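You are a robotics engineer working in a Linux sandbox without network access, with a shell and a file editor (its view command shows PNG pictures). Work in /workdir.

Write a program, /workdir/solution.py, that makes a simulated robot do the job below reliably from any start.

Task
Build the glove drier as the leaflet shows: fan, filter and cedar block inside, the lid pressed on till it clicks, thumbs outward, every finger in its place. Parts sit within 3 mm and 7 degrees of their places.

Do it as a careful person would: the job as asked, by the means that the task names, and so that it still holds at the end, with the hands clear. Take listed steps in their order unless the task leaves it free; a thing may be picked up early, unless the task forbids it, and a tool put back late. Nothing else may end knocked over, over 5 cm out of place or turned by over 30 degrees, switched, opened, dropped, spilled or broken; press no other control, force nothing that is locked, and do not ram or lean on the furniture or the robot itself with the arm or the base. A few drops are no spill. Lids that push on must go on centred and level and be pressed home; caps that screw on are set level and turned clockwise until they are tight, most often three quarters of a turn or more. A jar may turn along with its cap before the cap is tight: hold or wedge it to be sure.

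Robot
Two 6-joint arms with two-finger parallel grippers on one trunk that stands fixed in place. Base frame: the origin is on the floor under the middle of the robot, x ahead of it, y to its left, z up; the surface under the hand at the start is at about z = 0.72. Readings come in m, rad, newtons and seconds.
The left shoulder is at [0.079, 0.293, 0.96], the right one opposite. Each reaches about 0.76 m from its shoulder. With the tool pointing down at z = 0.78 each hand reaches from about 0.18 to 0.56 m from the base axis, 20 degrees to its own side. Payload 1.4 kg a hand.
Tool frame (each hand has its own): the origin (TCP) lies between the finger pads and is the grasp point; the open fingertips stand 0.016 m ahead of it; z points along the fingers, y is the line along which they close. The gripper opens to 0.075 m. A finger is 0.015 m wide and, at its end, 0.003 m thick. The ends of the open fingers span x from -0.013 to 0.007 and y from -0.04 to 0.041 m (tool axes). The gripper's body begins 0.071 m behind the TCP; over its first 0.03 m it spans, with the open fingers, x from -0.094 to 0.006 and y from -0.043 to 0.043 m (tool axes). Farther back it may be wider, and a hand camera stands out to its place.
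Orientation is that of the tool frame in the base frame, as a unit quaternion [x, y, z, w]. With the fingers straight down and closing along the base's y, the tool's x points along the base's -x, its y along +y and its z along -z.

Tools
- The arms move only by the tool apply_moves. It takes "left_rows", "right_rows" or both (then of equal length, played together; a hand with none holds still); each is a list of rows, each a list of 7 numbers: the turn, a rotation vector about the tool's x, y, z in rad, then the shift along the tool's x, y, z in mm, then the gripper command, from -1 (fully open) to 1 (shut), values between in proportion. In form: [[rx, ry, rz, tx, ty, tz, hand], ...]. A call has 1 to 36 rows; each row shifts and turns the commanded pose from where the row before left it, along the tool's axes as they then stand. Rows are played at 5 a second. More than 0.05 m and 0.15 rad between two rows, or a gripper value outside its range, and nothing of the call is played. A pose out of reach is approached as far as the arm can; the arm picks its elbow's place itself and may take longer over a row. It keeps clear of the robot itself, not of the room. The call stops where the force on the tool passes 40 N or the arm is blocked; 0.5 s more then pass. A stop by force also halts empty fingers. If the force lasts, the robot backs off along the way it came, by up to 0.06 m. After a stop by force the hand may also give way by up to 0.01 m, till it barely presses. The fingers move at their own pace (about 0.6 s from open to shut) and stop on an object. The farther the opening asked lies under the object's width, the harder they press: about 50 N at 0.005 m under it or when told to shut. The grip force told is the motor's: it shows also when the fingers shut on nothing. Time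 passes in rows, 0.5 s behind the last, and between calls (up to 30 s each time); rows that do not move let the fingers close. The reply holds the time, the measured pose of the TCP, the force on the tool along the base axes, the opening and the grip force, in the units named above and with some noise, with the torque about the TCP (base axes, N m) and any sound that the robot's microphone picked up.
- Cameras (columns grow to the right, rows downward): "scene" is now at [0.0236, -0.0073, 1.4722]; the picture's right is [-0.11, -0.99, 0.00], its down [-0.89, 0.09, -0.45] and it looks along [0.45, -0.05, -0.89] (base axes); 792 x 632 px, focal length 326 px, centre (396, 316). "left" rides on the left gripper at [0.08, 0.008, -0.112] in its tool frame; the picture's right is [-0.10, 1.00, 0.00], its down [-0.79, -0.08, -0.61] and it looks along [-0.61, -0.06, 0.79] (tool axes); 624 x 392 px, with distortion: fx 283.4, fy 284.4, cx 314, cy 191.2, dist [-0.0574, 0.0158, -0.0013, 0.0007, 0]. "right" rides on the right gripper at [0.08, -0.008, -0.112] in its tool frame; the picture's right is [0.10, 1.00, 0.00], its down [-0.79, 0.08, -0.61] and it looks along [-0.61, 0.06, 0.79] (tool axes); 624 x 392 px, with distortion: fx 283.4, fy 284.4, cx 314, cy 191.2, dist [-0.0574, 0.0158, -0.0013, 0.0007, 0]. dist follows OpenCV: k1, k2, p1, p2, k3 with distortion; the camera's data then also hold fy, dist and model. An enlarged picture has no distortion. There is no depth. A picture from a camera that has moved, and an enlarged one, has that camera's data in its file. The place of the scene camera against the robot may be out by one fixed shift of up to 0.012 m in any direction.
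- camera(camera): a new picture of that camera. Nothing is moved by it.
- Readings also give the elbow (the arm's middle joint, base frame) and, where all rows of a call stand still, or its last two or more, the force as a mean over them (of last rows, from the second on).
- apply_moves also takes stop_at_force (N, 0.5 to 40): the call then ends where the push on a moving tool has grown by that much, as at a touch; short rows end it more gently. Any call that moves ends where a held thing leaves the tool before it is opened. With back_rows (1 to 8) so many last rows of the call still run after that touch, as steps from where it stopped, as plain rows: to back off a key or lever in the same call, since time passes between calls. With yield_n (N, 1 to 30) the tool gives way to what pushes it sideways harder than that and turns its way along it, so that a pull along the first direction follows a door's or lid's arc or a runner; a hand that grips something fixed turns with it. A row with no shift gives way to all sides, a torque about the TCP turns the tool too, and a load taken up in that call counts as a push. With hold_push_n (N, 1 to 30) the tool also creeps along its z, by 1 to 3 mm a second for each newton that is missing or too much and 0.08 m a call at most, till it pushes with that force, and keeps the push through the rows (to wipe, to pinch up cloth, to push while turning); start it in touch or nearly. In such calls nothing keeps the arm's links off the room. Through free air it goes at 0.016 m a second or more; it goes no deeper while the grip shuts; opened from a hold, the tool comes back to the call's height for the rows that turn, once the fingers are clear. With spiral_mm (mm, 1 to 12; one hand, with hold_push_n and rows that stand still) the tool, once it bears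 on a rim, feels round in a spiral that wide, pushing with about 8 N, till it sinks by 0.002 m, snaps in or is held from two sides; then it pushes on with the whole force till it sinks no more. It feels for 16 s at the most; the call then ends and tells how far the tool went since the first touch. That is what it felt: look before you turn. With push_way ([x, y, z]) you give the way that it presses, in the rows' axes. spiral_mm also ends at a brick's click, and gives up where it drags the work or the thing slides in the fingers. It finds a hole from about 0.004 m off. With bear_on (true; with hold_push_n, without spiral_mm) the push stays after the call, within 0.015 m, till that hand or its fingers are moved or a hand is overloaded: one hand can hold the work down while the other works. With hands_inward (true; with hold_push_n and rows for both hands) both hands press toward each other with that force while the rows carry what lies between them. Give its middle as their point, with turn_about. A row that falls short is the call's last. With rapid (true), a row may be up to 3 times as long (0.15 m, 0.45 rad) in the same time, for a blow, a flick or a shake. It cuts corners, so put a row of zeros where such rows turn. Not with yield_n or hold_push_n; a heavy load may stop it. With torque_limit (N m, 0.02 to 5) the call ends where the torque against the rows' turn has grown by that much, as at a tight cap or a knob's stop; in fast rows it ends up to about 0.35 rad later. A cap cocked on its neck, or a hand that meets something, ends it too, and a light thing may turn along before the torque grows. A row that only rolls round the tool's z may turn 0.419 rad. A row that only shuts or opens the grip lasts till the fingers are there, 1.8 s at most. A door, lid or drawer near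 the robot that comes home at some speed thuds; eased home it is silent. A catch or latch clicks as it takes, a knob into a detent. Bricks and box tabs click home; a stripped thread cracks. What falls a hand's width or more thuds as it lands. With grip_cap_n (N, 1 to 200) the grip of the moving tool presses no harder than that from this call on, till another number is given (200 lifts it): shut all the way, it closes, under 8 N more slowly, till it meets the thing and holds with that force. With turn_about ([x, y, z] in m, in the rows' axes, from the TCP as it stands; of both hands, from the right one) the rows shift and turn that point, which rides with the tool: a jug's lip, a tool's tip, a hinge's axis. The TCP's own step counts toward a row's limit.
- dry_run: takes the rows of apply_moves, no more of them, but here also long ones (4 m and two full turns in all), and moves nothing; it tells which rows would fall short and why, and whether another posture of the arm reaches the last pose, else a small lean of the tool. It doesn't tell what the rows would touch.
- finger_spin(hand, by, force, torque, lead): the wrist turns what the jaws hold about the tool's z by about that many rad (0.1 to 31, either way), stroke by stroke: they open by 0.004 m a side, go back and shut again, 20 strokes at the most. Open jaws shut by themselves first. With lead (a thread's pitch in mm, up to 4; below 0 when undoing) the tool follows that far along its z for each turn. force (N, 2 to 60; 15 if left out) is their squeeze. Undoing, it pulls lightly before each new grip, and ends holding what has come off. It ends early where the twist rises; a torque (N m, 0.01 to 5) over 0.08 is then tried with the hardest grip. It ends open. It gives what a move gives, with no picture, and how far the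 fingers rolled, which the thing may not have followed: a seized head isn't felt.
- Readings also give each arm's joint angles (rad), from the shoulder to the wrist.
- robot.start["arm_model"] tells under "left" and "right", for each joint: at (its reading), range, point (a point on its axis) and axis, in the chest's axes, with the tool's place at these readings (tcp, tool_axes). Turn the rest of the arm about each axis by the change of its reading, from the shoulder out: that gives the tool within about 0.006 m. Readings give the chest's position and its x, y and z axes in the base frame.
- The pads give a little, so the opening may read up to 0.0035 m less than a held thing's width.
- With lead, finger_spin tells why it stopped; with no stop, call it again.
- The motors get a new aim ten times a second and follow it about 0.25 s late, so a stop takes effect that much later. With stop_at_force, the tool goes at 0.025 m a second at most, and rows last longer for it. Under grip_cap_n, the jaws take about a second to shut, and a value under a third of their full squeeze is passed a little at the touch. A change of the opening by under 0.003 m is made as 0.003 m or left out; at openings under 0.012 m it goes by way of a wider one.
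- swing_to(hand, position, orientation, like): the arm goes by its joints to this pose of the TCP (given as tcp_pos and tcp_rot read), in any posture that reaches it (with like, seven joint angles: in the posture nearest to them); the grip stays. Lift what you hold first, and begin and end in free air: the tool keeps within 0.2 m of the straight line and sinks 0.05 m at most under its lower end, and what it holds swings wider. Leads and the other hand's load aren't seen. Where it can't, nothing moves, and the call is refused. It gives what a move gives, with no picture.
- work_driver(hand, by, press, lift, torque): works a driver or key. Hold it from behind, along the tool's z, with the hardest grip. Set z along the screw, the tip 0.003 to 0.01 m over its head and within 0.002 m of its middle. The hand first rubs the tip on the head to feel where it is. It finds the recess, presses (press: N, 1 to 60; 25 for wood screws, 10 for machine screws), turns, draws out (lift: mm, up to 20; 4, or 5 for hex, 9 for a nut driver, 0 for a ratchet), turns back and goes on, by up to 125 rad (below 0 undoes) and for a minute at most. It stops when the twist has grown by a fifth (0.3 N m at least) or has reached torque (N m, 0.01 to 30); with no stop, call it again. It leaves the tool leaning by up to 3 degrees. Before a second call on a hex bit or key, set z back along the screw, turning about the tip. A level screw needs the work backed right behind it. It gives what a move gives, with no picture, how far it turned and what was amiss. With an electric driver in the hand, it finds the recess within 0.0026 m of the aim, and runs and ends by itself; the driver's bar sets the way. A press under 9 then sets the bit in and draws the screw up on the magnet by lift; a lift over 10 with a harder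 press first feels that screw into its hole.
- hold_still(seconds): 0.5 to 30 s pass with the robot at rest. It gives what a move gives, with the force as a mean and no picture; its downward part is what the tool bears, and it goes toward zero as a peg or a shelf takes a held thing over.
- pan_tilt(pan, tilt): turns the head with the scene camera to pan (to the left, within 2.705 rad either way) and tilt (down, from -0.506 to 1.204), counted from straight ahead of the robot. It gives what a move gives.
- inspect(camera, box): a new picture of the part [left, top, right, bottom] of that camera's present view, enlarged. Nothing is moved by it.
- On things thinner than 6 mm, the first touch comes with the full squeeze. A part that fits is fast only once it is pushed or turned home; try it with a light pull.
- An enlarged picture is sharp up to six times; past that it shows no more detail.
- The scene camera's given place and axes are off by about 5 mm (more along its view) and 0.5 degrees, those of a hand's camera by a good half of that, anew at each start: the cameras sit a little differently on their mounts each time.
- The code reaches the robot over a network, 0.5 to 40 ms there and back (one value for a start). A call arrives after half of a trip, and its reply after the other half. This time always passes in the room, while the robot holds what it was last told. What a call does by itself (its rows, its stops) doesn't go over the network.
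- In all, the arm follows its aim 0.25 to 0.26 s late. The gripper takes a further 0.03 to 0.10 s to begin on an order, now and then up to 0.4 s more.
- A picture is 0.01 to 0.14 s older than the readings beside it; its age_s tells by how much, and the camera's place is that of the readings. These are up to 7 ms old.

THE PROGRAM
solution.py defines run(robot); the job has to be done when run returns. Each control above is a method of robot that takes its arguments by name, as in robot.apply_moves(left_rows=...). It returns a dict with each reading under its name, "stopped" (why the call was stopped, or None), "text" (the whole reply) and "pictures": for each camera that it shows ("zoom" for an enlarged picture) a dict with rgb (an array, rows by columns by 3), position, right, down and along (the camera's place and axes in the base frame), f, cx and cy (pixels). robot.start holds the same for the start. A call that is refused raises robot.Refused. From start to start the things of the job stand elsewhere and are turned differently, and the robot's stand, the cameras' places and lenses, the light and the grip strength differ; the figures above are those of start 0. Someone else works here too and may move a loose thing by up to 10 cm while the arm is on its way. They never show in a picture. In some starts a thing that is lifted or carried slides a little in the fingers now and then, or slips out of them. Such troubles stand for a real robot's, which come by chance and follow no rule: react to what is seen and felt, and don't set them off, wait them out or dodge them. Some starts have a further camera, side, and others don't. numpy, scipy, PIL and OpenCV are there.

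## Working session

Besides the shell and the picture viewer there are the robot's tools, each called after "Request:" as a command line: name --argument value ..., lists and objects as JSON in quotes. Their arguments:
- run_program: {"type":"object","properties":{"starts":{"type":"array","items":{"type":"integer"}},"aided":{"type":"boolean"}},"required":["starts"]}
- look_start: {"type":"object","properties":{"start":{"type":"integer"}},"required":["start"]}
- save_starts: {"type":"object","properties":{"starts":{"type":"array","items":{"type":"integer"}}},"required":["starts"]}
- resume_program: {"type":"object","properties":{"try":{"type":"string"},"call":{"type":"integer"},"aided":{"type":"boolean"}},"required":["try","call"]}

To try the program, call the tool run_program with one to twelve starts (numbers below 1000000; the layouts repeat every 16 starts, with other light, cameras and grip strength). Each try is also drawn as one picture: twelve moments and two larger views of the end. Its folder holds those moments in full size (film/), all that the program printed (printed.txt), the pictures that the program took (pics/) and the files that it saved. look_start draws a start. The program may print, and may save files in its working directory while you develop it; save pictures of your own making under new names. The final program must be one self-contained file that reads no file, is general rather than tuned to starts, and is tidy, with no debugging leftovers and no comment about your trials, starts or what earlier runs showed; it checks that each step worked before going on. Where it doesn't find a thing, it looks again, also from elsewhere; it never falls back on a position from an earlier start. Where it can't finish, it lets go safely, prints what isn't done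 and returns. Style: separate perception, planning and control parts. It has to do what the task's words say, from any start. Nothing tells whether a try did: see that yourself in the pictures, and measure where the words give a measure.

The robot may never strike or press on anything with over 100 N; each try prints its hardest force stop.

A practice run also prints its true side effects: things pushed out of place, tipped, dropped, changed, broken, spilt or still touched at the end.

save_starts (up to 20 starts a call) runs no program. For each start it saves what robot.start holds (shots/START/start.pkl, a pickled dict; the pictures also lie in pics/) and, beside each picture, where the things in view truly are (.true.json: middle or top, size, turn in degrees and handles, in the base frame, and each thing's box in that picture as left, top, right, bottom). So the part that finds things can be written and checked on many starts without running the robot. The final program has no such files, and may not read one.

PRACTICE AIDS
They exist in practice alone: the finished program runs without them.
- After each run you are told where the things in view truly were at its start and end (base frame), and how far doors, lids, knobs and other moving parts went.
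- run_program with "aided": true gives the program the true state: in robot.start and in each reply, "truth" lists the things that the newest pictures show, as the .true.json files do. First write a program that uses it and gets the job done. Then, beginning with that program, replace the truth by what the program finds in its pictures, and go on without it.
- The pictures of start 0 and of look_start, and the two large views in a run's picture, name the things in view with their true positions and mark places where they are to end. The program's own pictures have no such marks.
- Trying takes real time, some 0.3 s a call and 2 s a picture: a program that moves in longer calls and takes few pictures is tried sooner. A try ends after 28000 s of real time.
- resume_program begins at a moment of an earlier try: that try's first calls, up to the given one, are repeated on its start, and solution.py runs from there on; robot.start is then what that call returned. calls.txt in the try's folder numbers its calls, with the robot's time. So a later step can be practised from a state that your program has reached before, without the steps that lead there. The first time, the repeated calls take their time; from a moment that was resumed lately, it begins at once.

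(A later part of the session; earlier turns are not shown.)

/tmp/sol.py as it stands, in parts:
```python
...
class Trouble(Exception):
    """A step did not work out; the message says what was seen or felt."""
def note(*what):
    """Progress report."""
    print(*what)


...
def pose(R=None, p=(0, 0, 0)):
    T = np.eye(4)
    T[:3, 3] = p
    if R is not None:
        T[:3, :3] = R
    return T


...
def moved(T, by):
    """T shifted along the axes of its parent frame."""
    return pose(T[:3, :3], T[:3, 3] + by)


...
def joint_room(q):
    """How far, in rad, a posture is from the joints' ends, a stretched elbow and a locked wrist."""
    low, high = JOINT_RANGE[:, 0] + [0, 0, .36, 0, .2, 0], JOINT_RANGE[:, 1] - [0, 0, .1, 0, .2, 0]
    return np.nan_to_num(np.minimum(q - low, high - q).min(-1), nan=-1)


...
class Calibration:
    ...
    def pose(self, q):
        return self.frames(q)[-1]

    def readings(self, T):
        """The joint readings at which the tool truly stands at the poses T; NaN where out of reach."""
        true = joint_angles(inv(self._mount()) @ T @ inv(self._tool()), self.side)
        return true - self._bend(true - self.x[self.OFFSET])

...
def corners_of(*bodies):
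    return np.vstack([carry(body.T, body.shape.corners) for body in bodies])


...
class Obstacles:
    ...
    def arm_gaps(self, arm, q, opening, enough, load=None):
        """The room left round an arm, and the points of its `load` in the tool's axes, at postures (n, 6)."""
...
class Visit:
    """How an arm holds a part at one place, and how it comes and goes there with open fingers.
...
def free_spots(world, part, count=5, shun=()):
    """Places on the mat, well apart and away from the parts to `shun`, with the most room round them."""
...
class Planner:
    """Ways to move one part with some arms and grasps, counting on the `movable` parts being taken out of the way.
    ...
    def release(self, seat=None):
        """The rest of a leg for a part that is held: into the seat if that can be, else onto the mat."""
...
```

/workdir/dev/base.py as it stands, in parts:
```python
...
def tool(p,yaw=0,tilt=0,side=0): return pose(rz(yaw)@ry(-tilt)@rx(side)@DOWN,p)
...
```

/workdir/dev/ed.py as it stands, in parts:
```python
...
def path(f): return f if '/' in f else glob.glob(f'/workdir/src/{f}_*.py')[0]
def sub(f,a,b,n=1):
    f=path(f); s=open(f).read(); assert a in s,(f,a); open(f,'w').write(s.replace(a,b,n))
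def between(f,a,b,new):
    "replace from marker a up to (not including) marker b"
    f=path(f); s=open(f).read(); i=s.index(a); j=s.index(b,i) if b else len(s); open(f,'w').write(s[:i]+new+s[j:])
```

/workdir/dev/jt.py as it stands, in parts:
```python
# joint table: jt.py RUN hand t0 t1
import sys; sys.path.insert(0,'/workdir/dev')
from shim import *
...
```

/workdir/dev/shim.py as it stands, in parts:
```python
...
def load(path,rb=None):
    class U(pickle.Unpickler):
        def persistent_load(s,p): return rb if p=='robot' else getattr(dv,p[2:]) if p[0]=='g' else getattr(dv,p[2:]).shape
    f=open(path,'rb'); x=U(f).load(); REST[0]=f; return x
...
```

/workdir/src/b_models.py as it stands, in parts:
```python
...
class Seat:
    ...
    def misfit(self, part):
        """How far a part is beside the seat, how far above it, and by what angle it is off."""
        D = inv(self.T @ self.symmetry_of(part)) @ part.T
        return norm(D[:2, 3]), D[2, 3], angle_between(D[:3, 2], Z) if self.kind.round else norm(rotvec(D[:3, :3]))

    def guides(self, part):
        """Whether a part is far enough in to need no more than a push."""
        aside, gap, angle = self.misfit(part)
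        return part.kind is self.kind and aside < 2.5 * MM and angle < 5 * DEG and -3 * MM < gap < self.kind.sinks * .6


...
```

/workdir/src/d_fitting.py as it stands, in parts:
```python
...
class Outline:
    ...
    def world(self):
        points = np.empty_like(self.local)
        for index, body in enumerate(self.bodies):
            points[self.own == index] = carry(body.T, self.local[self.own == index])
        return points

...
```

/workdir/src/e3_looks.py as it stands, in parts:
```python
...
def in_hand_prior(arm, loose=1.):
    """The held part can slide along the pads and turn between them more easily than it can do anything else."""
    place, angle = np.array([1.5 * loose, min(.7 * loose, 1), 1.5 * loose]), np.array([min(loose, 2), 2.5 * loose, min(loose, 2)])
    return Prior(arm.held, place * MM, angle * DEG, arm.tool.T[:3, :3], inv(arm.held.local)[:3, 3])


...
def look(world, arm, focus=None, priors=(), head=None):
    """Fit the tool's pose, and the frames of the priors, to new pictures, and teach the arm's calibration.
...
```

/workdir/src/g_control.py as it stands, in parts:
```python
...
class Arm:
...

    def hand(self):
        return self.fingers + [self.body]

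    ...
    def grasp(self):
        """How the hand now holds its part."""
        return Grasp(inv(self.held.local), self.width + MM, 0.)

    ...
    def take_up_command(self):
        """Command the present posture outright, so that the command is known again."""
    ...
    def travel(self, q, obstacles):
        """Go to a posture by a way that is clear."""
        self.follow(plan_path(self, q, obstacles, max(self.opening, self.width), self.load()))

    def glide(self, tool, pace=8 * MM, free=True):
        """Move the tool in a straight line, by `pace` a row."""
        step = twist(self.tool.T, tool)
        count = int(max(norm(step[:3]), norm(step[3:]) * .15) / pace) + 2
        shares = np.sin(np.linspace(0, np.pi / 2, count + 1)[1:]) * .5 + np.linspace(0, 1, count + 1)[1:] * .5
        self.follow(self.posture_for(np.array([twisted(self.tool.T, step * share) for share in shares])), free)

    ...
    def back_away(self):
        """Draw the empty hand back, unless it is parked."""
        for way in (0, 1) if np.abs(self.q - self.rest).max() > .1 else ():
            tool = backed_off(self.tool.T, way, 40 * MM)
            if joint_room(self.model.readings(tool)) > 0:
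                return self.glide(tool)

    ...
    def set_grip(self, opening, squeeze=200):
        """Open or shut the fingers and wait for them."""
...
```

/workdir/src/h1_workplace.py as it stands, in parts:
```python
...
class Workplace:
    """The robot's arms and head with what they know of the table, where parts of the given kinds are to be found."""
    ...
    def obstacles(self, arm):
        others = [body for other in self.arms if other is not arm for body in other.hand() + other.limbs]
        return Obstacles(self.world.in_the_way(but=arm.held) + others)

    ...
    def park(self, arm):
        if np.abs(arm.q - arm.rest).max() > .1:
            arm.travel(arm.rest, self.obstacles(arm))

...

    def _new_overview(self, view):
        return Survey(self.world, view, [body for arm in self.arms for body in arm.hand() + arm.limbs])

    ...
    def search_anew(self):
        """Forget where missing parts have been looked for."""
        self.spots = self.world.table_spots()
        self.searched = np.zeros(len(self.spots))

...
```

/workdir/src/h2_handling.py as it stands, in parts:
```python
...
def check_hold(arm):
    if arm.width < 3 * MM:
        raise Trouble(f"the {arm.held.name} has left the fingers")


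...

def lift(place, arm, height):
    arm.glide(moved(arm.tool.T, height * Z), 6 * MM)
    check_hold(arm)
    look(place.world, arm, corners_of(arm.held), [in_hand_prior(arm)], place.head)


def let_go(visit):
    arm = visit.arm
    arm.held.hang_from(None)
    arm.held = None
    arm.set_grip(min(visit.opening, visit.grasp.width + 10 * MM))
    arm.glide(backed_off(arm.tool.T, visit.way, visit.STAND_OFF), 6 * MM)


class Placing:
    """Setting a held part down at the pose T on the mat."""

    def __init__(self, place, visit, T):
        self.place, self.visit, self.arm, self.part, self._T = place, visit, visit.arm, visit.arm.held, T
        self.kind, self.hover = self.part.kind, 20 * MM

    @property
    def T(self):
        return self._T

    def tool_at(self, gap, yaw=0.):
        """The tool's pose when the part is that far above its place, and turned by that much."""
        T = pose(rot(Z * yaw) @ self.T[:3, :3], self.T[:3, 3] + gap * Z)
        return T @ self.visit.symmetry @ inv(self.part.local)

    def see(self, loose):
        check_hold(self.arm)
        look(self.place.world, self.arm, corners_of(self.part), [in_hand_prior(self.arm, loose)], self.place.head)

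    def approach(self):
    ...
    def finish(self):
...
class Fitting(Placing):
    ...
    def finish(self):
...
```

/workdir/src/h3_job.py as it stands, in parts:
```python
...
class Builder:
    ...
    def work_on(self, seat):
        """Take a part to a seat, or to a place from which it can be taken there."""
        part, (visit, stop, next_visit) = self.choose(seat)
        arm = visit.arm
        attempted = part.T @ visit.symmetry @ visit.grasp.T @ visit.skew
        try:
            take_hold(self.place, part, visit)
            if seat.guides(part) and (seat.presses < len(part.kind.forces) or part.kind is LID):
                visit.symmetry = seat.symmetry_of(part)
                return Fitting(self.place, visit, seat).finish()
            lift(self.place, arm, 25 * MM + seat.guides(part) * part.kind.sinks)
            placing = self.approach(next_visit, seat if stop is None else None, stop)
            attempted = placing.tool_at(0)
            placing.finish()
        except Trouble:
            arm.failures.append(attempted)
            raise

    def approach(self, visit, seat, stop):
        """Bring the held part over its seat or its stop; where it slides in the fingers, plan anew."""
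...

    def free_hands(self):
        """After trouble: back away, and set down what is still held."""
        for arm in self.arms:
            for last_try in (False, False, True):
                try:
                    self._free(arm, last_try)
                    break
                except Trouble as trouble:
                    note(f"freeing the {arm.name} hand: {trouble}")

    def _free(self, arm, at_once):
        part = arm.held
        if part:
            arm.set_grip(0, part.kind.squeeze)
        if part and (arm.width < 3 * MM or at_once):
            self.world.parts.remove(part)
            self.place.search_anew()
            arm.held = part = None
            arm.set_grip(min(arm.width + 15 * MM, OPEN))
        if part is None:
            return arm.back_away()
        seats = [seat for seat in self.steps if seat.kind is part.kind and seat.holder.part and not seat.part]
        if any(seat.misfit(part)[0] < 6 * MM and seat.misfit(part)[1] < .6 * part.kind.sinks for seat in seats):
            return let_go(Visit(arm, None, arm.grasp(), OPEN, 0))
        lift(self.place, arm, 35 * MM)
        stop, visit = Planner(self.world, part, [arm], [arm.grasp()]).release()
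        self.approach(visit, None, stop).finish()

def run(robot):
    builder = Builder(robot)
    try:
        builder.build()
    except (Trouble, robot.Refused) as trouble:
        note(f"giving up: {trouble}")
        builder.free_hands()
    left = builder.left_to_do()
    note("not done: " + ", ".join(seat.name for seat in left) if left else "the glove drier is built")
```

```bash
cd /workdir && cat src/e1_world.py src/e3_looks.py
```

```text
# ======================================================================================
# Perception: what is known of the table
# ======================================================================================

def corners_of(*bodies):
    return np.vstack([carry(body.T, body.shape.corners) for body in bodies])


class World:
    """Everything on and round the table, in the robot's base frame."""

    def __init__(self):
        self.mat = Frame(shift(.45, 0, .729), None, mat_shape(), "mat")
        self.table = Frame(None, self.mat, block((-272, 600), 596, (-40, -9), WOOD), "table")
        self.plate = Frame(None, None, PLATE, "the robot's plate")
        self.walls = [Frame(None, self.mat, block((-700, 700), (side * 598, side * 700), (-9, 900), GREY), "wall")
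                      for side in (1, -1)]
        self.trunk = Frame(None, None, TRUNK, "the robot's trunk")
        self.clutter, self.parts = [], []

    def bodies(self):
        """What is known well enough to be drawn."""
        return [self.mat, self.table, self.plate] + self.walls + self.parts

    def in_the_way(self, but=None):
        return [body for body in self.bodies() + self.clutter + [self.trunk] if body is not but]

    def all_of(self, kind):
        return [part for part in self.parts if part.kind is kind]

    def ground(self, points):
        """The height of the mat or the table under points."""
        local = carry(inv(self.mat.T), points)[..., :2]
        on_mat = ((local > self.mat.shape.low[:2]) & (local < self.mat.shape.high[:2])).all(-1)
        return self.mat.T[2, 3] - np.where(on_mat, 0, MAT_THICKNESS)

    def floors(self, kind, point):
        """The heights at which a part may rest about a point: on the table, the mat, the base's floor or the lid."""
        floors = np.unique(self.ground(point + box(7 * MM, 7 * MM, 0)))
        for large, top in () if kind.large else ((BASE, 8 * MM), (LID, 4 * MM)):
            for support in self.all_of(large):
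                if (np.abs(carry(inv(support.T), point)[:2]) < support.shape.high[:2] - 4 * MM).all():
                    floors = np.maximum(floors[-1:], support.T[2, 3] + top)
        return floors

    def put_down(self, part, eye, floor=None):
        """Slide a part along the line of sight from `eye` till it rests on a floor, or else on what is under it."""
        way = (part.middle - eye) / (part.middle - eye)[2]
        part.T = moved(part.T, way * ((floor or self.mat.T[2, 3]) - corners_of(part)[:, 2].min()))
        if floor is None:
            corners, under = corners_of(part), self.floors(part.kind, part.middle)[0]
            if under <= self.mat.T[2, 3]:
                under = self.ground(corners - way * MAT_THICKNESS / 2)
            part.T = moved(part.T, way * (under - corners[:, 2]).max())

    def let_tip(self, part):
        """Turn a part about its middle as its weight would, where it lies over the mat's edge."""
        middle = part.middle
        skin = carry(part.T, part.shape.skin(2 * MM)) - middle

        def height(R):
            points = skin @ R.T
            return (self.ground(points + middle) - points[:, 2]).max()

        best = np.eye(3)
        for step in np.array([12, 8, 8, 4, 4, 4, 2, 2, 1]) * DEG:
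            turns = [rot(rot(Z * bearing) @ X * step) @ best for bearing in np.arange(0, 360, 22.5) * DEG]
            best = min([best] + turns, key=lambda R: round(height(R) / (.1 * MM)))
        part.T = pose(best @ part.T[:3, :3], np.r_[middle[:2], height(best)] + best @ (part.T[:3, 3] - middle))

    def lies_flat(self, part):
        height = np.abs(corners_of(part)[:, 2].min() - self.floors(part.kind, part.middle)).min()
        return part.kind.off_rest(part.T[2, :3]) < 1.5 * DEG and height < 1.5 * MM

    def can_stay(self, part):
        """Whether a part would stay as it is posed: clear of the others, with its weight over what it touches."""
        skin = carry(part.T, part.shape.skin(max(3 * MM, part.shape.reach / 15)))
        near = [body for body in [self.mat, self.table] + self.parts
                if body is not part and norm(body.middle - part.middle) < body.shape.reach + part.shape.reach]
        gaps = np.min([body.shape.distance(carry(inv(body.T), skin)) for body in near], 0)
        sunk = self.ground(skin[:, None] + box(2.5 * MM, 2.5 * MM, 0)).min(1) - skin[:, 2]
        if (gaps < -3 * MM).mean() > .03 or sunk.max() > 4 * MM:
            return False
        gaps = np.min([gaps] + [body.shape.distance(carry(inv(body.T), skin)) for body in self.clutter], 0)
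        feet = skin[gaps < 2.5 * MM, :2].astype(np.float32)
        return len(feet) > 2 and cv2.pointPolygonTest(cv2.convexHull(feet), tuple(part.middle[:2]), True) > -3 * MM

    def loose_prior(self, part, place=3 * MM, angle=4 * DEG):
        if self.lies_flat(part):
            return Prior(part, (place, place, .3 * MM), (.3 * DEG, .3 * DEG, angle))
        return Prior(part, (place, place, 1.5 * MM), angle)

    def table_spots(self):
        """Points a little above the table, all over where parts may be."""
        spots = carry(self.mat.T, grid((.24, .03), (.57, .03), 0, 0, 0, 0)[:, :3] + (-.02, 0, 6 * MM))
        return spots[Obstacles(self.clutter + [self.trunk]).gaps(spots[:, None], 0., .01) > 0]

    def in_work_area(self, point):
        x, y, _ = carry(inv(self.mat.T), point)
        return -.31 < x < .24 and abs(y) < .6


class Head:
    """The scene camera."""

    POSES = [(0., 1.05), (0., 1.15), (.1, .98), (-.1, 1.1)]

    def __init__(self, robot):
        self.robot, self.frame, self.whole = robot, None, None

    def turn(self, pan, tilt):
        self.robot.pan_tilt(pan=pan, tilt=tilt)
        picture = self.robot.camera(camera="scene")["pictures"]["scene"]
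        self.frame = Frame(View.mount(picture))
        self.whole = View.of(picture, self.frame)

    def _enlarged(self, box):
        return View.of(self.robot.inspect(camera="scene", box=[int(v) for v in box])["pictures"]["zoom"], self.frame)

    def picture(self, points):
        """An enlarged picture that holds the points, with a frame of its own."""
        view = self._enlarged(self.whole.box_round(points, 8, 6))
        view.frame = self.frame.copy()
        return view

    def mosaic(self, zoom=3):
        """Enlarged pictures of all that the arms can reach, joined into one view."""
        pixels = self.whole.project(box((.12, .92), .66, (.72, .72)))
        tile, low, high = self.whole.size // zoom, pixels.min(0), pixels.max(0)
        counts = np.minimum(np.ceil((high - low) / tile), zoom).astype(int)
        first = np.clip((low + high - counts * tile) // 2, 0, self.whole.size - counts * tile)
        views = [self._enlarged([*(first + tile * at), *(first + tile * at + tile)]) for at in np.ndindex(*counts)]
        offsets = [np.round(views[0].centre - view.centre).astype(int) for view in views]
        image = np.zeros((*(offsets[-1] + views[-1].size)[::-1], 3), np.uint8)
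        for (left, top), view in zip(offsets, views):
            image[top:top + view.size[1], left:left + view.size[0]] = view.image
        return View(image, views[0].f, views[0].centre, self.frame)


def locate_mat(world, view):
    """Find the mat by its green felt, and correct the scene camera's place by it and by the robot's plate."""
    small = view.shrunk(3)
    red, green, blue = cv2.split(cv2.GaussianBlur(small.image.astype(np.float32), (0, 0), 1))
    felt = (1.76 * green > red + blue + 2) & (green > np.maximum(red, blue))
    felt = cv2.morphologyEx(felt.astype(np.uint8), cv2.MORPH_OPEN, np.ones((5, 5)))
    _, labels, stats, _ = cv2.connectedComponentsWithStats(felt)
    areas = np.r_[0, stats[1:, cv2.CC_STAT_AREA]]
    points = small.at_height(np.argwhere(areas[labels] > .25 * areas.max())[:, ::-1], world.mat.T[2, 3])[:, :2]
    if len(points) < 500:
        raise Trouble("the mat isn't in view")
    (_, right), (far, left) = np.percentile(points, (3, 97), axis=0)
    world.mat.T = shift(far - 96 * MM, (right + left) / 2, world.mat.T[2, 3])
    mat, camera = Prior(world.mat, (.02, .04, 0), (0, 0, 2 * DEG)), Prior(view.frame, 8 * MM, .5 * DEG)
    on_mat = [(small, [world.mat], world.bodies())]
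    search(on_mat, mat, grid((.024, .002), (.06, .002), 0, 0, 0, (.03, .005)), 1.5)
    fit(on_mat, [mat, camera], (4, 3, 2))
    against_table = corners_of(world.table)[:, 0].min() < corners_of(world.plate)[:, 0].max() + 20 * MM
    traced = [world.mat] + [world.plate] * int(against_table)
    fit([(small, traced, world.bodies())], [mat, camera], (9, 9, 5, 3), 500)
    fit([(view, traced, world.bodies())], [mat, camera], (5, 3, 2, 1.3), 500)
    if Outline(view, [world.mat], world.bodies()).agreement()[0][0] < .5:
        raise Trouble("the mat's edges aren't where its felt is")
# ======================================================================================
# Perception: looking through a hand's camera
# ======================================================================================

def locate_eye(arm, views):
    """Find where the camera sits on the gripper, from views of the fingers with their openings."""
    sights = []
    for view, width in views:
        fingers = [Frame(shift(0, side * width / 2, 0), arm.tool, shape) for side, shape in zip((1, -1), FINGERS)]
        sights.append((view, fingers, fingers + [arm.body]))
    prior = Prior(arm.eye, 3 * MM, .004, arm.tool.T[:3, :3])
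    search(sights, prior, grid((7 * MM, .7 * MM), (7 * MM, .7 * MM), (6 * MM, 1.5 * MM), 0, 0, 0), 1.5)
    fit(sights, [prior], (5, 3, 2, 1.5))


def in_hand_prior(arm, loose=1.):
    """The held part can slide along the pads and turn between them more easily than it can do anything else."""
    place, angle = np.array([1.5 * loose, min(.7 * loose, 1), 1.5 * loose]), np.array([min(loose, 2), 2.5 * loose, min(loose, 2)])
    return Prior(arm.held, place * MM, angle * DEG, arm.tool.T[:3, :3], inv(arm.held.local)[:3, 3])


def seated_prior(seat):
    """The base may slide, and what is built on it may rock a little in its seat."""
    if seat.holder is None:
        return Prior(seat.part, (MM, MM, .1 * MM), (.02 * DEG, .02 * DEG, .4 * DEG))
    prior = Prior(seat.part, .4 * MM, (.1 if seat.kind.large else 1) * DEG, pivot=np.zeros(3))
    prior.mean = seat.local @ prior.handle
    return prior


def drier_priors(seat):
    """For the part in a seat and those under it."""
    return [seated_prior(seat)] + (drier_priors(seat.holder) if seat.holder else [])


def refind_load(arm, sights, others):
    """Search for the held part in the fingers, where it may have slid, unless it is about where it was."""
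    part, best, chosen, usual = arm.held, 0, None, None
    sights, before = [(view, [part], scene) for view, _, scene in sights], part.local
    for reach, swing in ((0, 0), (12 * MM, 12 * DEG), (24 * MM, 48 * DEG)):
        part.local = before
        prior = in_hand_prior(arm, max(reach / (2 * MM), 1))
        if reach:
            search(sights[::2], prior, grid((reach, 1.5 * MM), 0, (reach, 1.5 * MM), 0, (swing, 3 * DEG), 0), 2.5)
        fit(sights, [prior], (6, 4, 2.5, 1.5), 120)
        part.keep_spin(before)
        found, sought = support(sights)
        usual = usual or max(sought, 1)
        merit = found / max(sought, .8 * usual) - (.05 + 4 * reach if reach else 0)
        pinched = part.shape.distance(carry(inv(part.local), box(3 * MM, 0, (-5 * MM, 12 * MM)))).min() < 3 * MM
        if chosen is None or merit > best and pinched and others.gaps(carry(arm.tool.T, arm.load())[None], 0., 0.)[0] > -3 * MM:
            best, chosen = merit, part.local if reach else before
        if best > (.7 if reach else .85):
            break
    part.local = chosen


def look(world, arm, focus=None, priors=(), head=None):
    """Fit the tool's pose, and the frames of the priors, to new pictures, and teach the arm's calibration.

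    The points of `focus` are also seen enlarged, by the hand's camera and by the `head`. Gives, for
    each body, the share of its edges that were found and their number.
    """
    free, wide = [prior.frame for prior in priors], arm.picture()
    scene = world.bodies() + arm.hand()
    traced = [world.mat] + [part for part in world.parts if not part.doubtful or part in free]
    sights, priors = [(wide, traced, scene)], list(priors)
    if focus is not None:
        sights.append((arm.picture(focus), traced, scene))
    if head:
        sights.append((head.picture(focus), traced, scene + arm.limbs))
        priors.append(Prior(sights[-1][0].frame, .8 * MM, .02 * DEG))
    if arm.held in free:
        refind_load(arm, sights, Obstacles(world.in_the_way(but=arm.held)))
        priors[free.index(arm.held)].mean = arm.held.local @ priors[free.index(arm.held)].handle
    spins = {part: part.local for part in free if part in world.parts}
    tool = Prior.from_covariance(arm.tool, arm.model.covariance())
    doubt = tool.sigma[3:].max() + tool.sigma[:3].max() / .25
    if doubt > .02:
        reach, eye = min(2.5 * doubt, .16), Prior(arm.tool, .01, doubt, arm.eye.T[:3, :3], arm.eye.local[:3, 3])
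        search([(wide, [body for body in traced if body is not arm.held], scene)], eye,
               grid(0, 0, 0, (reach, .012), (reach, .012), (reach * .7, .03)), 3.)
        fit(sights[:1], [tool], (6, 6, 5), 100)
    fit(sights[:1], [tool, *priors], (5, 3), 100)
    covariance = fit(sights, [tool, *priors], (5, 3, 2, 1.3), 160)
    for part, before in spins.items():
        part.keep_spin(before)
    found = np.array([Outline(*sight, 160).agreement(1.3 * np.sqrt(sight[0].f / wide.f)) for sight in sights[:2]])
    counts = found[..., 1].sum(0)
    shares = found.prod(-1).sum(0) / np.maximum(counts, 1)
    if shares @ counts > .5 * counts.sum():
        arm.model.learn(arm.tool.T, covariance[:6, :6])
    arm.tool.T = arm.model.pose(arm.q)
    return dict(zip(traced, zip(shares, counts)))
```

```bash
cd /workdir && cat dev/ed.py && cat > /tmp/e.py <<'E'
import sys; sys.path.insert(0,'/workdir/dev')
from ed import *
sub('g','''    def hand(self):
''','''    @property
    def parked(self):
        return np.abs(self.q - self.rest).max() < .1

    def hand(self):
''')
sub('g','''        """Go to a posture by a way that is clear."""
''','''        """Go to a posture by a way that is clear. A stop of the other arm resets a parked one's command, too."""
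        if self.parked:
            self.take_up_command()
''')
sub('g','''        for way in (0, 1) if np.abs(self.q - self.rest).max() > .1 else ():''','''        for way in () if self.parked else (0, 1):''')
sub('h1','''        if np.abs(arm.q - arm.rest).max() > .1:
''','''        if not arm.parked:
''')
between('h2','def lift(','def let_go','''def lift(place, arm):
    """Raise the held part till it is clear of what stands round it, and see how it sits in the fingers."""
    tools = np.array([moved(arm.tool.T, height * MM * Z) for height in (25, 45, 65)])
    q = arm.model.readings(tools)
    gaps = place.obstacles(arm).arm_gaps(arm, np.nan_to_num(q), arm.width, 5 * MM, arm.load())
    arm.glide(tools[np.where(joint_room(q) > 0, gaps, -1).argmax()], 6 * MM)
    check_hold(arm)
    look(place.world, arm, corners_of(arm.held), [in_hand_prior(arm)], place.head)


def abandon(place, arm):
    """Let go of the held part just above a free spot of the mat, however it sits in the fingers."""
    depth, spots = max(arm.load()[:, 2].max(), 16 * MM) + 3 * MM, free_spots(place.world, arm.held)
    tools = np.array([pose(rot(Z * yaw) @ DOWNWARD, spot + (depth + 20 * MM) * Z)
                      for spot in spots for yaw in np.arange(-90, 91, 30) * DEG]).reshape(-1, 4, 4)
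    tools = tools[joint_room(arm.model.readings(tools)) > .1]
    if not len(tools):
        raise Trouble("there is no room on the mat")
    q = arm.model.readings(tools)
    best = place.obstacles(arm).arm_gaps(arm, q, OPEN, 20 * MM, arm.load()).argmax()
    place.travel(arm, q[best])
    arm.glide(moved(tools[best], -20 * MM * Z), 3 * MM, False)
    place.forget_load(arm)
    arm.back_away()


''')
sub('h1','''    def _new_overview(''','''    def forget_load(self, arm):
        """Open a hand whose part has to be looked for anew."""
        self.world.parts.remove(arm.held)
        self.search_anew()
        arm.held = None
        arm.set_grip(min(arm.width + 15 * MM, OPEN))

    def _new_overview(''')
sub('h3','lift(self.place, arm, 25 * MM + seat.guides(part) * part.kind.sinks)','lift(self.place, arm)')
between('h3','    def free_hands(self):','def run(robot)','''    def free_hands(self):
        """After trouble: set down what is still held, in a rougher way each time that fails, and back away."""
        for arm in self.arms:
            for set_down in (self.set_down, abandon, abandon, Workplace.forget_load):
                try:
                    if arm.held:
                        arm.set_grip(0, arm.held.kind.squeeze)
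                        (set_down if arm.width > 3 * MM else Workplace.forget_load)(self.place, arm)
                    else:
                        arm.back_away()
                    break
                except Trouble as trouble:
                    note(f"freeing the {arm.name} hand: {trouble}")

    def set_down(self, place, arm):
        """Leave the held part in a seat that it is well into, or else stand it on the mat."""
        part = arm.held
        seats = [seat for seat in self.steps if seat.kind is part.kind and seat.holder.part and not seat.part]
        if any(seat.misfit(part)[0] < 6 * MM and seat.misfit(part)[1] < .6 * part.kind.sinks for seat in seats):
            return let_go(Visit(arm, None, arm.grasp(), OPEN, 0))
        lift(place, arm)
        stop, visit = Planner(self.world, part, [arm], [arm.grasp()]).release()
        self.approach(visit, None, stop).finish()


''')
E
python /tmp/e.py; sed -n '/def free_hands/,$p' src/h3_job.py | head -20
```

```text
import glob
def path(f): return f if '/' in f else glob.glob(f'/workdir/src/{f}_*.py')[0]
def sub(f,a,b,n=1):
    f=path(f); s=open(f).read(); assert a in s,(f,a); open(f,'w').write(s.replace(a,b,n))
def between(f,a,b,new):
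    "replace from marker a up to (not including) marker b"
    f=path(f); s=open(f).read(); i=s.index(a); j=s.index(b,i) if b else len(s); open(f,'w').write(s[:i]+new+s[j:])
    def free_hands(self):
        """After trouble: set down what is still held, in a rougher way each time that fails, and back away."""
        for arm in self.arms:
            for set_down in (self.set_down, abandon, abandon, Workplace.forget_load):
                try:
                    if arm.held:
                        arm.set_grip(0, arm.held.kind.squeeze)
                        (set_down if arm.width > 3 * MM else Workplace.forget_load)(self.place, arm)
                    else:
                        arm.back_away()
                    break
                except Trouble as trouble:
                    note(f"freeing the {arm.name} hand: {trouble}")

    def set_down(self, place, arm):
        """Leave the held part in a seat that it is well into, or else stand it on the mat."""
        part = arm.held
        seats = [seat for seat in self.steps if seat.kind is part.kind and seat.holder.part and not seat.part]
        if any(seat.misfit(part)[0] < 6 * MM and seat.misfit(part)[1] < .6 * part.kind.sinks for seat in seats):
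            return let_go(Visit(arm, None, arm.grasp(), OPEN, 0))
```

```bash
cd /workdir && cat > /tmp/e.py <<'E'
import sys; sys.path.insert(0,'/workdir/dev')
from ed import *
sub('h3','''                    else:
                        arm.back_away()
                    break''','''                    arm.back_away()
                    break''')
sub('h2','''    place.forget_load(arm)
    arm.back_away()
''','''    place.forget_load(arm)
''')
E
python /tmp/e.py; cat dev/o1.py; cat dev/s1.py; cat src/e2_survey.py
```

```text
# replay the overview detection of a snapshot
import sys; sys.path.insert(0,'/workdir/dev')
from shim import *
for d in sys.argv[1:]:
    b=restore(None,f'/workdir/runs/{d}/ck_0.pkl'); w=b.world; o=b.place.overview; w.clutter=[]; old=w.parts
    w.parts=[]; o=Survey(w,o.view,o.hands); o.outline_clutter(); o.find([BASE,LID]); o.find(b.place.missing()); o.outline_clutter()
    print(d,'missing',[k.name for k in b.place.missing()])
    for p in w.parts:
        q=min([x for x in old if x.kind is p.kind]+[Frame(shift(9,9,9),None,p.shape)],key=lambda x:norm(x.middle-p.middle))
        if p.doubtful or norm(q.middle-p.middle)>.004 or p.kind is PALM: print('  ',p.name,'?'*int(p.doubtful),round(p.merit,2),r1(p.middle),round(np.arccos(p.T[2,2])/DEG),'was',r1(q.middle))
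import sys; sys.path.insert(0,'/workdir/dev')
from dv import *
TK={'glove drier base':BASE,'fan wheel':FAN,'air filter':FILTER,'cedar block':CEDAR,'wrist tube':WRIST_TUBE,'drier palm':PALM,'little finger tube':LITTLE,'medium finger tube':MEDIUM,'long finger tube':LONG,'thumb tube':THUMB}
ims=[]
for s in map(int,sys.argv[1:]):
    img,f,c,T,tr=pickle.load(open(f'/workdir/data/m{s}.pkl','rb')); v=View(img,f,c,Frame(T.copy())); w=World(); t=time.time(); tr=tr or truth(s%16)
    locate_mat(w,v); t1=time.time()
    hands=[]
    for side in (1,-1):
        q=np.array([.3*side,-.1,1.6,1.45,np.pi/2,.3*side] if s>16 else B.park('left' if side>0 else 'right')); F=link_frames(q,side)
        hands+=[Frame(F[k],None,sh) for k,sh in LIMBS.items()]+[Frame(F[6],None,GRIPPER)]+[Frame(F[6]@shift(0,k*.0375,0),None,sh) for k,sh in zip((1,-1),FINGERS)]
    sv=Survey(w,v,hands); sv.outline_clutter(); base,steps=leaflet_steps()
    sv.find([BASE,LID]); sv.find([x.kind for x in steps if x.kind is not LID]); left=[BASE]+[x.kind for x in steps]; [left.remove(p.kind) for p in w.parts]; t2=time.time()
    off=w.mat.T[:3,3]-[*np.round(np.array(tr[0]['centre'][:2])/[.01,.05])*[.01,.05],.729]
    print(s,'mat err',(off*1e3).round(1),round(yaw_of(w.mat.T)/DEG,2),'cam',(twist(T,v.frame.T)*1e3).round(),'t',round(t1-t,1),round(t2-t1,1),'missing',[k.name for k in left])
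    out=[]
    for p in w.parts:
        c=[x for x in tr if TK[x['name']] is p.kind]; x=min(c,key=lambda x:norm(x['centre']-p.middle)) if c else None
        e=carry(inv(w.mat.T),p.middle)+w.mat.T[:3,3]-off-x['centre'] if x else np.ones(3); tilt=np.arccos(p.T[2,2])/DEG
        if norm(e)>.04: e=None
        ey=((yaw_of(p.T)/DEG-x['yaw']-(90 if p.kind in(BASE,FILTER) else -90)+180/p.kind.symmetries.shape[0])%(360/len(p.kind.symmetries))-180/len(p.kind.symmetries)) if e is not None and not p.kind.round and tilt<30 else 0
        if p.doubtful or (e is not None and (norm(e)>.002 or abs(ey)>3 or abs(tilt-x.get('tilt',0))>3)): print('  ',p.name,round(p.merit,2),'?' if p.doubtful else 'SURE',p.middle.round(3),None if e is None else (round(norm(e)*1e3,1),round(ey),round(tilt),x.get('tilt')))
    im=draw(v,w.parts+[w.mat,w.plate],w.bodies(),gamma=1,most=150)
    m=cv2.resize((sv.behind|sv.hidden).astype(np.uint8),tuple(v.size),interpolation=cv2.INTER_NEAREST); im[m>0]=im[m>0]*.7+(0,0,70)
    px=v.project(carry(w.mat.T,box((-.3,.26),.62,(0,0)))); lo=np.maximum(px.min(0),0).astype(int); hi=px.max(0).astype(int); ims.append(im[lo[1]:hi[1],lo[0]:hi[0]])
show(sheet(ims[:3],1))
# ======================================================================================
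# Perception: finding parts by their colours and silhouettes
# ======================================================================================

def hue_masks(view, world):
    """For each hue of the job, the pixels that show it, after a white balance on the mat and the table."""
    pixels = np.stack(np.meshgrid(*[np.linspace(2, n - 3, 40) for n in view.size]), -1)
    _, expected, which = cast_rays(view.frame.T[:3, 3], view.rays(pixels).reshape(-1, 3), world.bodies())
    ratios = (expected / (view.colours(pixels).reshape(-1, 3) + 1))[(which == 0) | (which == 1)]
    gain = np.median(ratios, 0) if len(ratios) > 20 else np.ones(3)
    on_mat = cv2.dilate(view.paint(np.zeros(view.size[::-1], np.uint8), world.mat.shape, world.mat.T), np.ones((7, 7))) > 0
    hue, sat, value = cv2.split(cv2.cvtColor((view.image * gain).astype(np.float32), cv2.COLOR_RGB2HSV))

    def band(low, high, least_sat, least_value=22):
        return ((hue - low) % 360 < high - low) & (sat > least_sat) & (value > least_value)

    rules = {"rust": band(-10, 26, .47, 30) | band(26, 38, .7, 170), "yellow": band(39, 64, .6, 45) | band(34, 39, .8, 35),
             "teal": band(162, 193, .35) | band(140, 162, .52, 40) | band(110, 162, .25) & ~on_mat,
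             "blue": band(193, 232, .35, 30), "purple": band(240, 320, .3),
             "ground": band(85, 155, .17, 38) & (sat < .45) | band(26, 58, .3, 70) | band(26, 58, .25, 130),
             "white": (value > 85) & (sat < .3), "black": (value <= 85) & (sat < .3) | (value < 32)}
    masks, taken = {}, np.zeros(hue.shape, bool)
    for name, rule in rules.items():
        masks[name], taken = rule & ~taken, rule | taken
    return masks


def opened(mask, size):
    kernel = cv2.getStructuringElement(cv2.MORPH_ELLIPSE, (size, size))
    return cv2.morphologyEx(mask.astype(np.uint8), cv2.MORPH_OPEN, kernel)


def attitudes(kind):
    """The ways in which a part of this kind can lie on level ground."""
    for up in kind.ups:
        order = len(kind.symmetries) if up[2] == 1 else 1
        for yaw in np.arange(0, 2 * np.pi / order - 1e-6, (5 if kind.large else 15) * DEG):
            yield rot(Z * yaw) @ aligning(up, Z)


class Survey:
    """The parts that one view shows.

    `hands` are the robot's own bodies, which may hide them. A `witness` is another survey of the
    same state of things, whose picture helps to tell how a part lies.
    """

    PIXEL = 1.6 * MM

    def __init__(self, world, view, hands, witness=None):
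        self.world, self.view, self.eye = world, view, view.frame.T[:3, 3]
        self.hands, self.witness = [body.copy() for body in hands], witness
        self.small = view.shrunk(max(round(view.f * self.PIXEL / (self.eye[2] - .72) / 1.15), 1))
        self.hues = hue_masks(self.small, world)
        self.beyond = cv2.dilate(1 - self._cover([world.table], 1).astype(np.uint8), np.ones((7, 7))) > 0
        self.behind = self.beyond | self._cover(world.clutter, 3)
        self.hidden = self._cover([world.plate], 5) | self._cover(hands, 11)

    def _cover(self, bodies, grow):
        mask = np.zeros(self.small.image.shape[:2], np.uint8)
        for body in bodies:
            self.small.paint(mask, body.shape, body.T)
        return cv2.dilate(mask, np.ones((grow, grow))) > 0

    def outline_clutter(self):
        """Wall off the big things behind the mat, strip by strip: the leaflet leans back, those beside it are low."""
        world, other = self.world, ~self.hues["ground"] & ~self._cover([self.world.plate] + self.world.parts, 5)
        _, labels, stats, _ = cv2.connectedComponentsWithStats(1 - opened(other, 9))
        other = (labels == 0) | (stats[labels, cv2.CC_STAT_AREA] < 400)
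        cores, pieces = opened(other & ~self.beyond & ~self.hidden, 45), cv2.connectedComponents(opened(other, 17))[1]
        big = cv2.dilate(cores, np.ones((31, 31))) & np.isin(pieces, pieces[(cores > 0) & (pieces > 0)])
        big = (cv2.dilate(big, np.ones((5, 5))) & other > 0) & ~self.hidden
        points = self.small.at_height(np.argwhere(big)[:, ::-1], world.mat.T[2, 3] - MAT_THICKNESS)
        x, y, _ = carry(inv(world.mat.T), points).T / MM
        solids = []
        for left in range(-600, 600, 30):
            front = np.min(x[(y > left - 3) & (y < left + 33) & (np.abs(y) < 580) & (x > 115)], initial=330) - 3
            top = (front + 130, 270) if abs(left + 15) < 320 else (front - 8, 62)
            solids.append(Solid(np.r_[box((front, 600), (left, left + 30), (-9, -9)),
                                      box((top[0], 600), (left, left + 30), (top[1], top[1]))], WHITE, traced=False))
        world.clutter = [Frame(None, world.mat, Shape(solids), "things at the back")]
        self.behind = self.beyond | self._cover(world.clutter, 3)

    def sees(self, points):
        """Which of the points are in the picture, with nothing known before them."""
        distance, _, _ = cast_rays(self.eye, unit(points - self.eye), self.world.bodies() + self.hands)
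        return self.view.shows(self.view.project(points), 12) & (distance > norm(points - self.eye))

    def _evidence(self, hue, ignoring=None):
        """A map: 1 where the hue is unaccounted for, -1 where the ground shows, about 0 where nothing can be told."""
        others, plain = [part for part in self.world.parts if part is not ignoring], hue in ("white", "black")
        alike = self._cover([part for part in others if plain or part.kind.hue == hue], 5)
        evidence = np.where(self._cover(others, 3), 0, np.where(self.behind, -1, -.15))
        evidence[self.hues["ground"]] = -1
        evidence[self.hues[hue]] = np.where(self.behind, 0 if plain else .5, 1)[self.hues[hue]]
        evidence[self.hidden | alike & (evidence > 0)] = 0
        return evidence.astype(np.float32)

    def _slide(self, kind, R, centre, evidence, reach):
        """The best place for a silhouette within `reach` pixels of `centre`, as a guess: (score, attitude, middle)."""
        T = pose(R, centre - R @ kind.shape.centre)
        pixels = self.small.project(carry(T, kind.shape.corners))
        low, high = np.floor(pixels.min(0)).astype(int), np.ceil(pixels.max(0)).astype(int) + 1
        if (high - low).max() > 600:
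            return -np.inf, R, centre
        stamp = np.zeros((high - low)[::-1], np.float32)
        View(stamp, self.small.f, self.small.centre - low, self.view.frame).paint(stamp, kind.shape, T)
        window = cv2.warpAffine(evidence, np.c_[np.eye(2), reach - low], tuple(high - low + 2 * reach), flags=cv2.INTER_NEAREST)
        _, best, _, at = cv2.minMaxLoc(cv2.matchTemplate(window, stamp, cv2.TM_CCORR))
        return best, R, self.small.at_height(self.small.project(centre) + at - reach, centre[2])

    def _tilted(self, kind, guess, evidence):
        """A guess with its attitude improved by small turns."""
        for step in np.array([10, 10, 10, 5]) * DEG:
            turned = [self._slide(kind, rot(axis * step) @ guess[1], guess[2], evidence, 5) for axis in (X, -X, Y, -Y, Z, -Z)]
            guess = max([guess] + turned, key=lambda g: g[0])
        return guess

    def sights(self, part):
        """The part in this picture and in those of the witnesses, each with a camera frame of its own."""
        near = [body for body in self.world.bodies() if norm(body.middle - part.middle) < body.shape.reach + .15]
        view = self.view.cropped(corners_of(part), 36)
        view.frame = view.frame.copy()
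        return [(view, [part], near + self.hands)] + (self.witness.sights(part) if self.witness else [])

    def rate(self, part, evidence=None, sights=None):
        """How well the part explains the pictures and how much of it is seen, both from 0 to 1."""
        evidence = self._evidence(part.kind.hue, part) if evidence is None else evidence
        inside = self.small.paint(np.zeros(evidence.shape, np.uint8), part.shape, part.T)
        left, top, width, height = cv2.boundingRect(inside)
        window = np.s_[max(top - 6, 0):top + height + 6, max(left - 6, 0):left + width + 6]
        inside, evidence = inside[window], evidence[window]
        ring = cv2.dilate(inside, np.ones((9, 9))) > cv2.dilate(inside, np.ones((5, 5)))
        core = evidence[cv2.erode(inside, np.ones((3, 3))) > 0]
        hits, misses = (core > 0).sum(), (core == -1).sum() + (evidence[ring] == 1).sum()
        shares, counts = np.array([Outline(*sight, 150).agreement(1.4)[0] for sight in sights or self.sights(part)]).T
        framed = self.view.shows(self.view.project(corners_of(part))).mean()
        rating = shares @ counts / max(counts.sum(), 1) * hits / max(hits + 2 * misses, 1)
        return rating, (core != 0).sum() / max(len(core), 1) * framed

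    def _try(self, kind, guess, evidence, floor=None, leaning=False):
        """Fit a guess to the edges, level on a floor or else freely; gives (merit, part).

        For a part that may be `leaning` on something, what this picture can't tell is sought in the witnesses'.
        """
        _, R, there = guess
        part, free = Part(kind, pose(R, there - R @ kind.shape.centre)), floor is None
        height = 3 * MM if self.witness and free else .1 * MM
        self.world.put_down(part, self.eye, floor)
        sights = self.sights(part)
        cameras = [Prior(view.frame, 1.2 * MM, 0) for view, _, _ in sights[1:]]
        if leaning:
            search(sights, Prior(part, .01, .3, aligning(Z, part.middle - self.eye)),
                   grid(0, 0, (.02, .002), (.42, .07), (.42, .07), 0), 2.5)
        for spreads in ((6, 4, 2.5) if self.witness else (4, 2.5), (2, 1.3)):
            if not leaning:
                self.world.put_down(part, self.eye, floor)
            before = part.local
            fit(sights, [Prior(part, (5 * MM, 5 * MM, height), np.array([free, free, 1]) * 8 * DEG)] + cameras, spreads, 120)
            part.keep_spin(before)
        rating, seen = self.rate(part, evidence, sights)
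        upright = part.T[2, 2] > .7
        plain = rating > .6 and upright and not free and len(self.world.floors(kind, part.middle)) == 1
        part.doubtful = seen < .5 or not (plain or self.witness and rating > .68)
        merit = rating * min(.65 + seen, 1) * self.world.in_work_area(part.middle)
        return merit * (1 - .08 * free - .06 * (not upright) - .25 * (not self.world.can_stay(part))), part

    def _tipped(self, part):
        """A guess at how a part lies if it has tipped over the mat's edge."""
        part = Part(part.kind, part.T)
        for _ in range(2):
            self.world.let_tip(part)
            self.world.put_down(part, self.eye)
        return 0, part.T[:3, :3], part.middle

    def _explain(self, kind, blob, evidence, hints):
        """The best pose for a part of this kind on a blob of pixels, as (merit, part)."""
        low, high = blob.min(0), blob.max(0)
        way = self.small.rays((low + high) / 2)
        centre = self.small.at_height((low + high) / 2, self.world.mat.T[2, 3] + .02)
        size = self.small.f * kind.shape.reach / norm(centre - self.eye)
        if len(blob) < size ** 2 * (.3 if kind.large else .04) or way[2] > -.3 or not self.world.in_work_area(centre):
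            return 0, None
        reach = int(max((high - low).max() / 2 - size / 2, size * .7))
        guesses = sorted((self._slide(kind, R, centre, evidence, reach) for R in attitudes(kind)), key=lambda g: -g[0])
        guesses = [g for g in guesses if g[0] > max(.7 * guesses[0][0], 0)]
        guesses = guesses[:4] + [g for g in guesses[4:] if g[1][2, 2] > .9][:1]
        guesses += [(0, hint.T[:3, :3], hint.middle) for hint in hints if hint.kind is kind and norm(hint.middle - centre) < .05]
        tried = [(0, None)] + [self._try(kind, guess, evidence, floor) for guess in guesses
                               for floor in self.world.floors(kind, guess[2])]
        astride = [part for _, part in sorted(tried[1:], key=lambda t: -t[0]) if np.ptp(self.world.ground(corners_of(part)))]
        if max(merit for merit, _ in tried) < .88 and not kind.large:
            tried += [self._try(kind, self._tipped(part), evidence) for part in astride[:4]]
        if max(merit for merit, _ in tried) < .75 and not kind.large:
            tilted = sorted((self._tilted(kind, guess, evidence) for guess in guesses), key=lambda g: -g[0])[:2]
            tried += [self._try(kind, guess, evidence) for guess in tilted + guesses[:2]]
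        if max(merit for merit, _ in tried) < .65 and self.witness:
            tried += [self._try(kind, (0, part.T[:3, :3], part.middle), evidence, leaning=True)
                      for _, part in sorted(tried[1:], key=lambda t: -t[0])[:4]]
        merit, part = max(tried, key=lambda t: t[0])
        if part and not self.witness and merit < .88:
            part.doubtful |= any(m > merit - .12 and abs(rival.T[2, 2] - part.T[2, 2]) > .3 for m, rival in tried if rival)
        return merit, part

    def find(self, wanted, hints=(), least=.33):
        """Add parts of the wanted kinds to the world, one for each time that a kind is listed, best matches first.

        The `hints` are parts as another view has suggested them.
        """
        wanted, known = list(wanted), {}
        for hue in ("rust", "yellow", "teal", "purple", "blue", "white", "black"):
            while any(kind.hue == hue for kind in wanted):
                evidence = self._evidence(hue)
                joined = cv2.dilate(opened(evidence == 1, 3 if hue in ("white", "black") else 2), np.ones((5, 5)))
                count, labels = cv2.connectedComponents(joined)
                tried = [(0, None)]
                for blob in (cv2.findNonZero(((labels == k) & (evidence == 1)).astype(np.uint8)) for k in range(1, count)):
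                    for kind in dict.fromkeys(kind for kind in wanted if kind.hue == hue):
                        key = kind, blob.tobytes()
                        if key not in known:
                            known[key] = self._explain(kind, blob[:, 0], evidence, hints)
                        tried.append(known[key])
                merit, part = max(tried, key=lambda t: t[0])
                if merit < least:
                    break
                part.merit = merit
                self.world.parts.append(part)
                wanted.remove(part.kind)
                known = {key: result for key, result in known.items()
                         if result[1] is None or norm(result[1].middle - part.middle) > 2 * part.shape.reach}

    def promise(self, points, kinds):
        """For points on the table, how likely it is that a part of these kinds is there without having been found."""
        unexplained = np.max([opened(self._evidence(kind.hue) == 1, 3) for kind in kinds], 0).astype(np.float32)
        nearby = cv2.remap(cv2.blur(unexplained, (17, 17)), self.small.project(points)[None].astype(np.float32), None, 0)[0]
        covered = Obstacles(self.world.parts).gaps(points[:, None], 0., .01) < 0
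        return np.where(covered, 0, 1 + 20 * ~self.sees(points) + 300 * nearby)

    def confirms(self, part, earlier):
        """Whether a part is where it is thought to be, for all that this and an earlier view by the same camera show."""
        inside = self._cover([part], 3) & ~self.hidden & ~earlier.hidden
        change = np.abs(self.small.image[inside].astype(int) - earlier.small.image[inside]).max(1, initial=0)
        if (change > 30).sum() <= .02 * len(change) and not part.doubtful:
            return True
        rating, seen = self.rate(part)
        return rating > .35 or seen < .3

    def find_in(self, seat):
        """Add the part that sits in a seat to the world, if there is one."""
        part = Part(seat.kind, seat.T)
        fit(self.sights(part), [Prior(part, 1.5 * MM, 3 * DEG)], (6, 4, 2, 1.3), 120)
        part.keep_spin(seat.T)
        rating, seen = self.rate(part)
        if rating > .45 and seen > .3:
            self.world.parts.append(part)

    def relocate(self, base, holders):
        """Find the drier again, with all that is built into it, if it has been shifted."""
        built = [part for part in self.world.parts if part.hangs_from(base)]
        for reach in (0, .02, .12):
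            before, coarse = base.T, [(self.small, built, self.world.bodies() + self.hands)]
            prior = Prior(base, (.05, .05, 0), (0, 0, .3))
            if reach:
                search(coarse, prior, grid((reach, .004), (reach, .004), 0, 0, 0, (.1 + 3 * reach, .03)))
                fit(coarse, [prior], (4, 3))
            fine = self.view, built, coarse[0][2]
            fit([fine], [prior], (3, 2, 1.3), 120)
            shares, counts = np.array(Outline(*fine, 120).agreement()).T
            if shares @ counts > .55 * counts.sum():
                return fit([fine], [seated_prior(seat) for seat in holders], (4, 2.5, 1.3), 120)
            base.T = before
        raise Trouble("the drier can't be made out")
```

```bash
cd /workdir/dev && (time python o1.py 028_start35 028_start39 028_start41 028_start42 > /tmp/o1.txt) 2>&1 | grep real & cd /workdir/dev; python o1.py 028_start43 028_start44 028_start45 028_start47 > /tmp/o2.txt; wait; cat /tmp/o1.txt /tmp/o2.txt
```

```text
real	1m12.418s
028_start35 missing []
   thumb ? 0.76 [555.5 -138.1 753.0] 0 was [555.7 -138.2 753.0]
   thumb ? 0.7 [234.4 286.4 753.0] 0 was [234.6 286.5 753.0]
   long finger ? 0.85 [521.7 -396.0 766.5] 0 was [522.2 -396.4 766.5]
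   filter ? 0.73 [276.0 -469.4 729.6] 85 was [275.8 -469.3 729.5]
   palm ? 0.81 [459.4 -439.6 768.2] 1 was [459.8 -440.1 767.9]
   palm ? 0.61 [395.6 506.8 735.2] 89 was [395.9 507.6 733.9]
   fan ? 0.83 [552.6 437.0 741.0] 0 was [552.8 437.2 741.0]
   wrist tube ? 0.68 [444.6 -279.1 758.0] 0 was [445.5 -279.0 758.0]
028_start39 missing []
   thumb ? 0.49 [208.2 294.7 730.0] 94 was [208.6 294.7 729.0]
   little finger ? 0.79 [581.8 30.8 745.0] 0 was [582.9 30.8 745.0]
   medium finger ? 0.82 [592.9 -7.5 752.0] 0 was [606.0 -7.7 737.9]
   medium finger ? 0.58 [386.2 475.8 728.0] 90 was [385.9 475.3 728.0]
   palm  0.84 [448.7 408.6 768.0] 0 was [448.6 408.6 768.0]
   palm ? 0.79 [413.9 -435.4 767.9] 0 was [413.6 -435.7 768.0]
028_start41 missing []
   thumb ? 0.78 [524.6 -295.7 753.0] 0 was [523.8 -295.3 753.1]
   little finger ? 0.72 [555.8 248.8 727.5] 90 was [555.3 248.8 727.4]
   medium finger ? 0.89 [523.0 122.8 761.0] 0 was [521.1 122.5 762.1]
   palm  0.83 [388.2 -218.0 768.0] 0 was [388.2 -218.0 768.0]
   palm  0.71 [376.9 374.2 768.0] 0 was [377.1 374.1 768.0]
028_start42 missing []
   cedar block ? 0.89 [363.5 -495.7 739.5] 16 was [363.2 -495.9 739.0]
   thumb ? 0.77 [554.3 -372.7 729.0] 90 was [550.3 -372.4 728.9]
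   little finger ? 0.71 [554.4 237.3 727.5] 90 was [554.1 237.5 726.7]
   palm  0.84 [327.7 -352.4 768.0] 0 was [327.7 -352.5 768.0]
   palm ? 0.73 [504.1 445.8 734.0] 90 was [504.5 446.9 734.0]
   wrist tube ? 0.88 [193.6 279.5 758.0] 0 was [193.0 279.6 758.0]
028_start43 missing []
   cedar block ? 0.8 [289.9 -450.8 738.6] 16 was [290.4 -449.9 739.0]
   little finger ? 0.75 [614.2 220.8 727.5] 90 was [614.9 219.8 727.2]
   medium finger ? 0.82 [570.9 -48.6 761.0] 0 was [571.3 -48.6 761.0]
   palm  0.91 [460.8 -360.5 768.0] 0 was [460.7 -360.4 768.0]
   palm  0.79 [420.0 215.2 768.0] 0 was [420.0 215.2 768.0]
   wrist tube ? 0.34 [529.9 396.3 758.0] 0 was [530.4 397.2 755.7]
   fan ? 0.68 [598.9 400.7 739.3] 15 was [601.4 400.5 736.3]
028_start44 missing []
   thumb ? 0.8 [615.8 -91.7 729.0] 90 was [616.4 -91.5 727.9]
   long finger ? 0.86 [524.7 -456.5 766.5] 0 was [525.0 -456.8 766.5]
   palm  0.84 [438.4 183.7 768.0] 0 was [438.3 183.7 768.0]
   palm ? 0.62 [618.4 -423.7 734.0] 90 was [619.8 -424.3 734.0]
   wrist tube ? 0.72 [371.8 400.4 753.7] 14 was [372.2 401.0 752.6]
   fan ? 0.69 [263.3 220.0 742.1] 1 was [263.7 220.4 741.0]
028_start45 missing []
   thumb ? 0.85 [417.6 434.5 753.0] 0 was [416.5 433.6 753.0]
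   little finger ? 0.75 [522.0 -436.0 754.0] 0 was [520.9 -435.1 755.4]
   medium finger ? 0.88 [504.5 46.5 761.0] 0 was [504.8 46.6 761.0]
   medium finger ? 0.87 [510.5 -54.5 761.0] 0 was [510.9 -54.5 761.0]
   filter ? 0.96 [411.6 -433.4 744.0] 0 was [411.8 -433.8 743.9]
   palm  0.81 [390.7 219.9 768.0] 0 was [390.8 219.9 768.0]
   palm ? 0.33 [206.8 -477.1 759.9] 3 was [206.0 -473.7 761.3]
   wrist tube ? 0.7 [554.8 391.7 753.6] 10 was [554.5 391.4 754.1]
028_start47 missing []
   thumb ? 0.79 [605.2 364.1 729.0] 90 was [604.6 364.8 728.9]
   thumb ? 0.77 [560.4 34.7 753.0] 0 was [560.6 34.7 753.0]
   medium finger ? 0.77 [609.5 216.2 732.0] 99 was [609.5 216.1 731.7]
   palm  0.84 [405.6 203.5 768.0] 0 was [405.6 203.4 768.0]
   palm ? 0.65 [558.8 -512.9 734.0] 90 was [559.0 -513.1 734.0]
```

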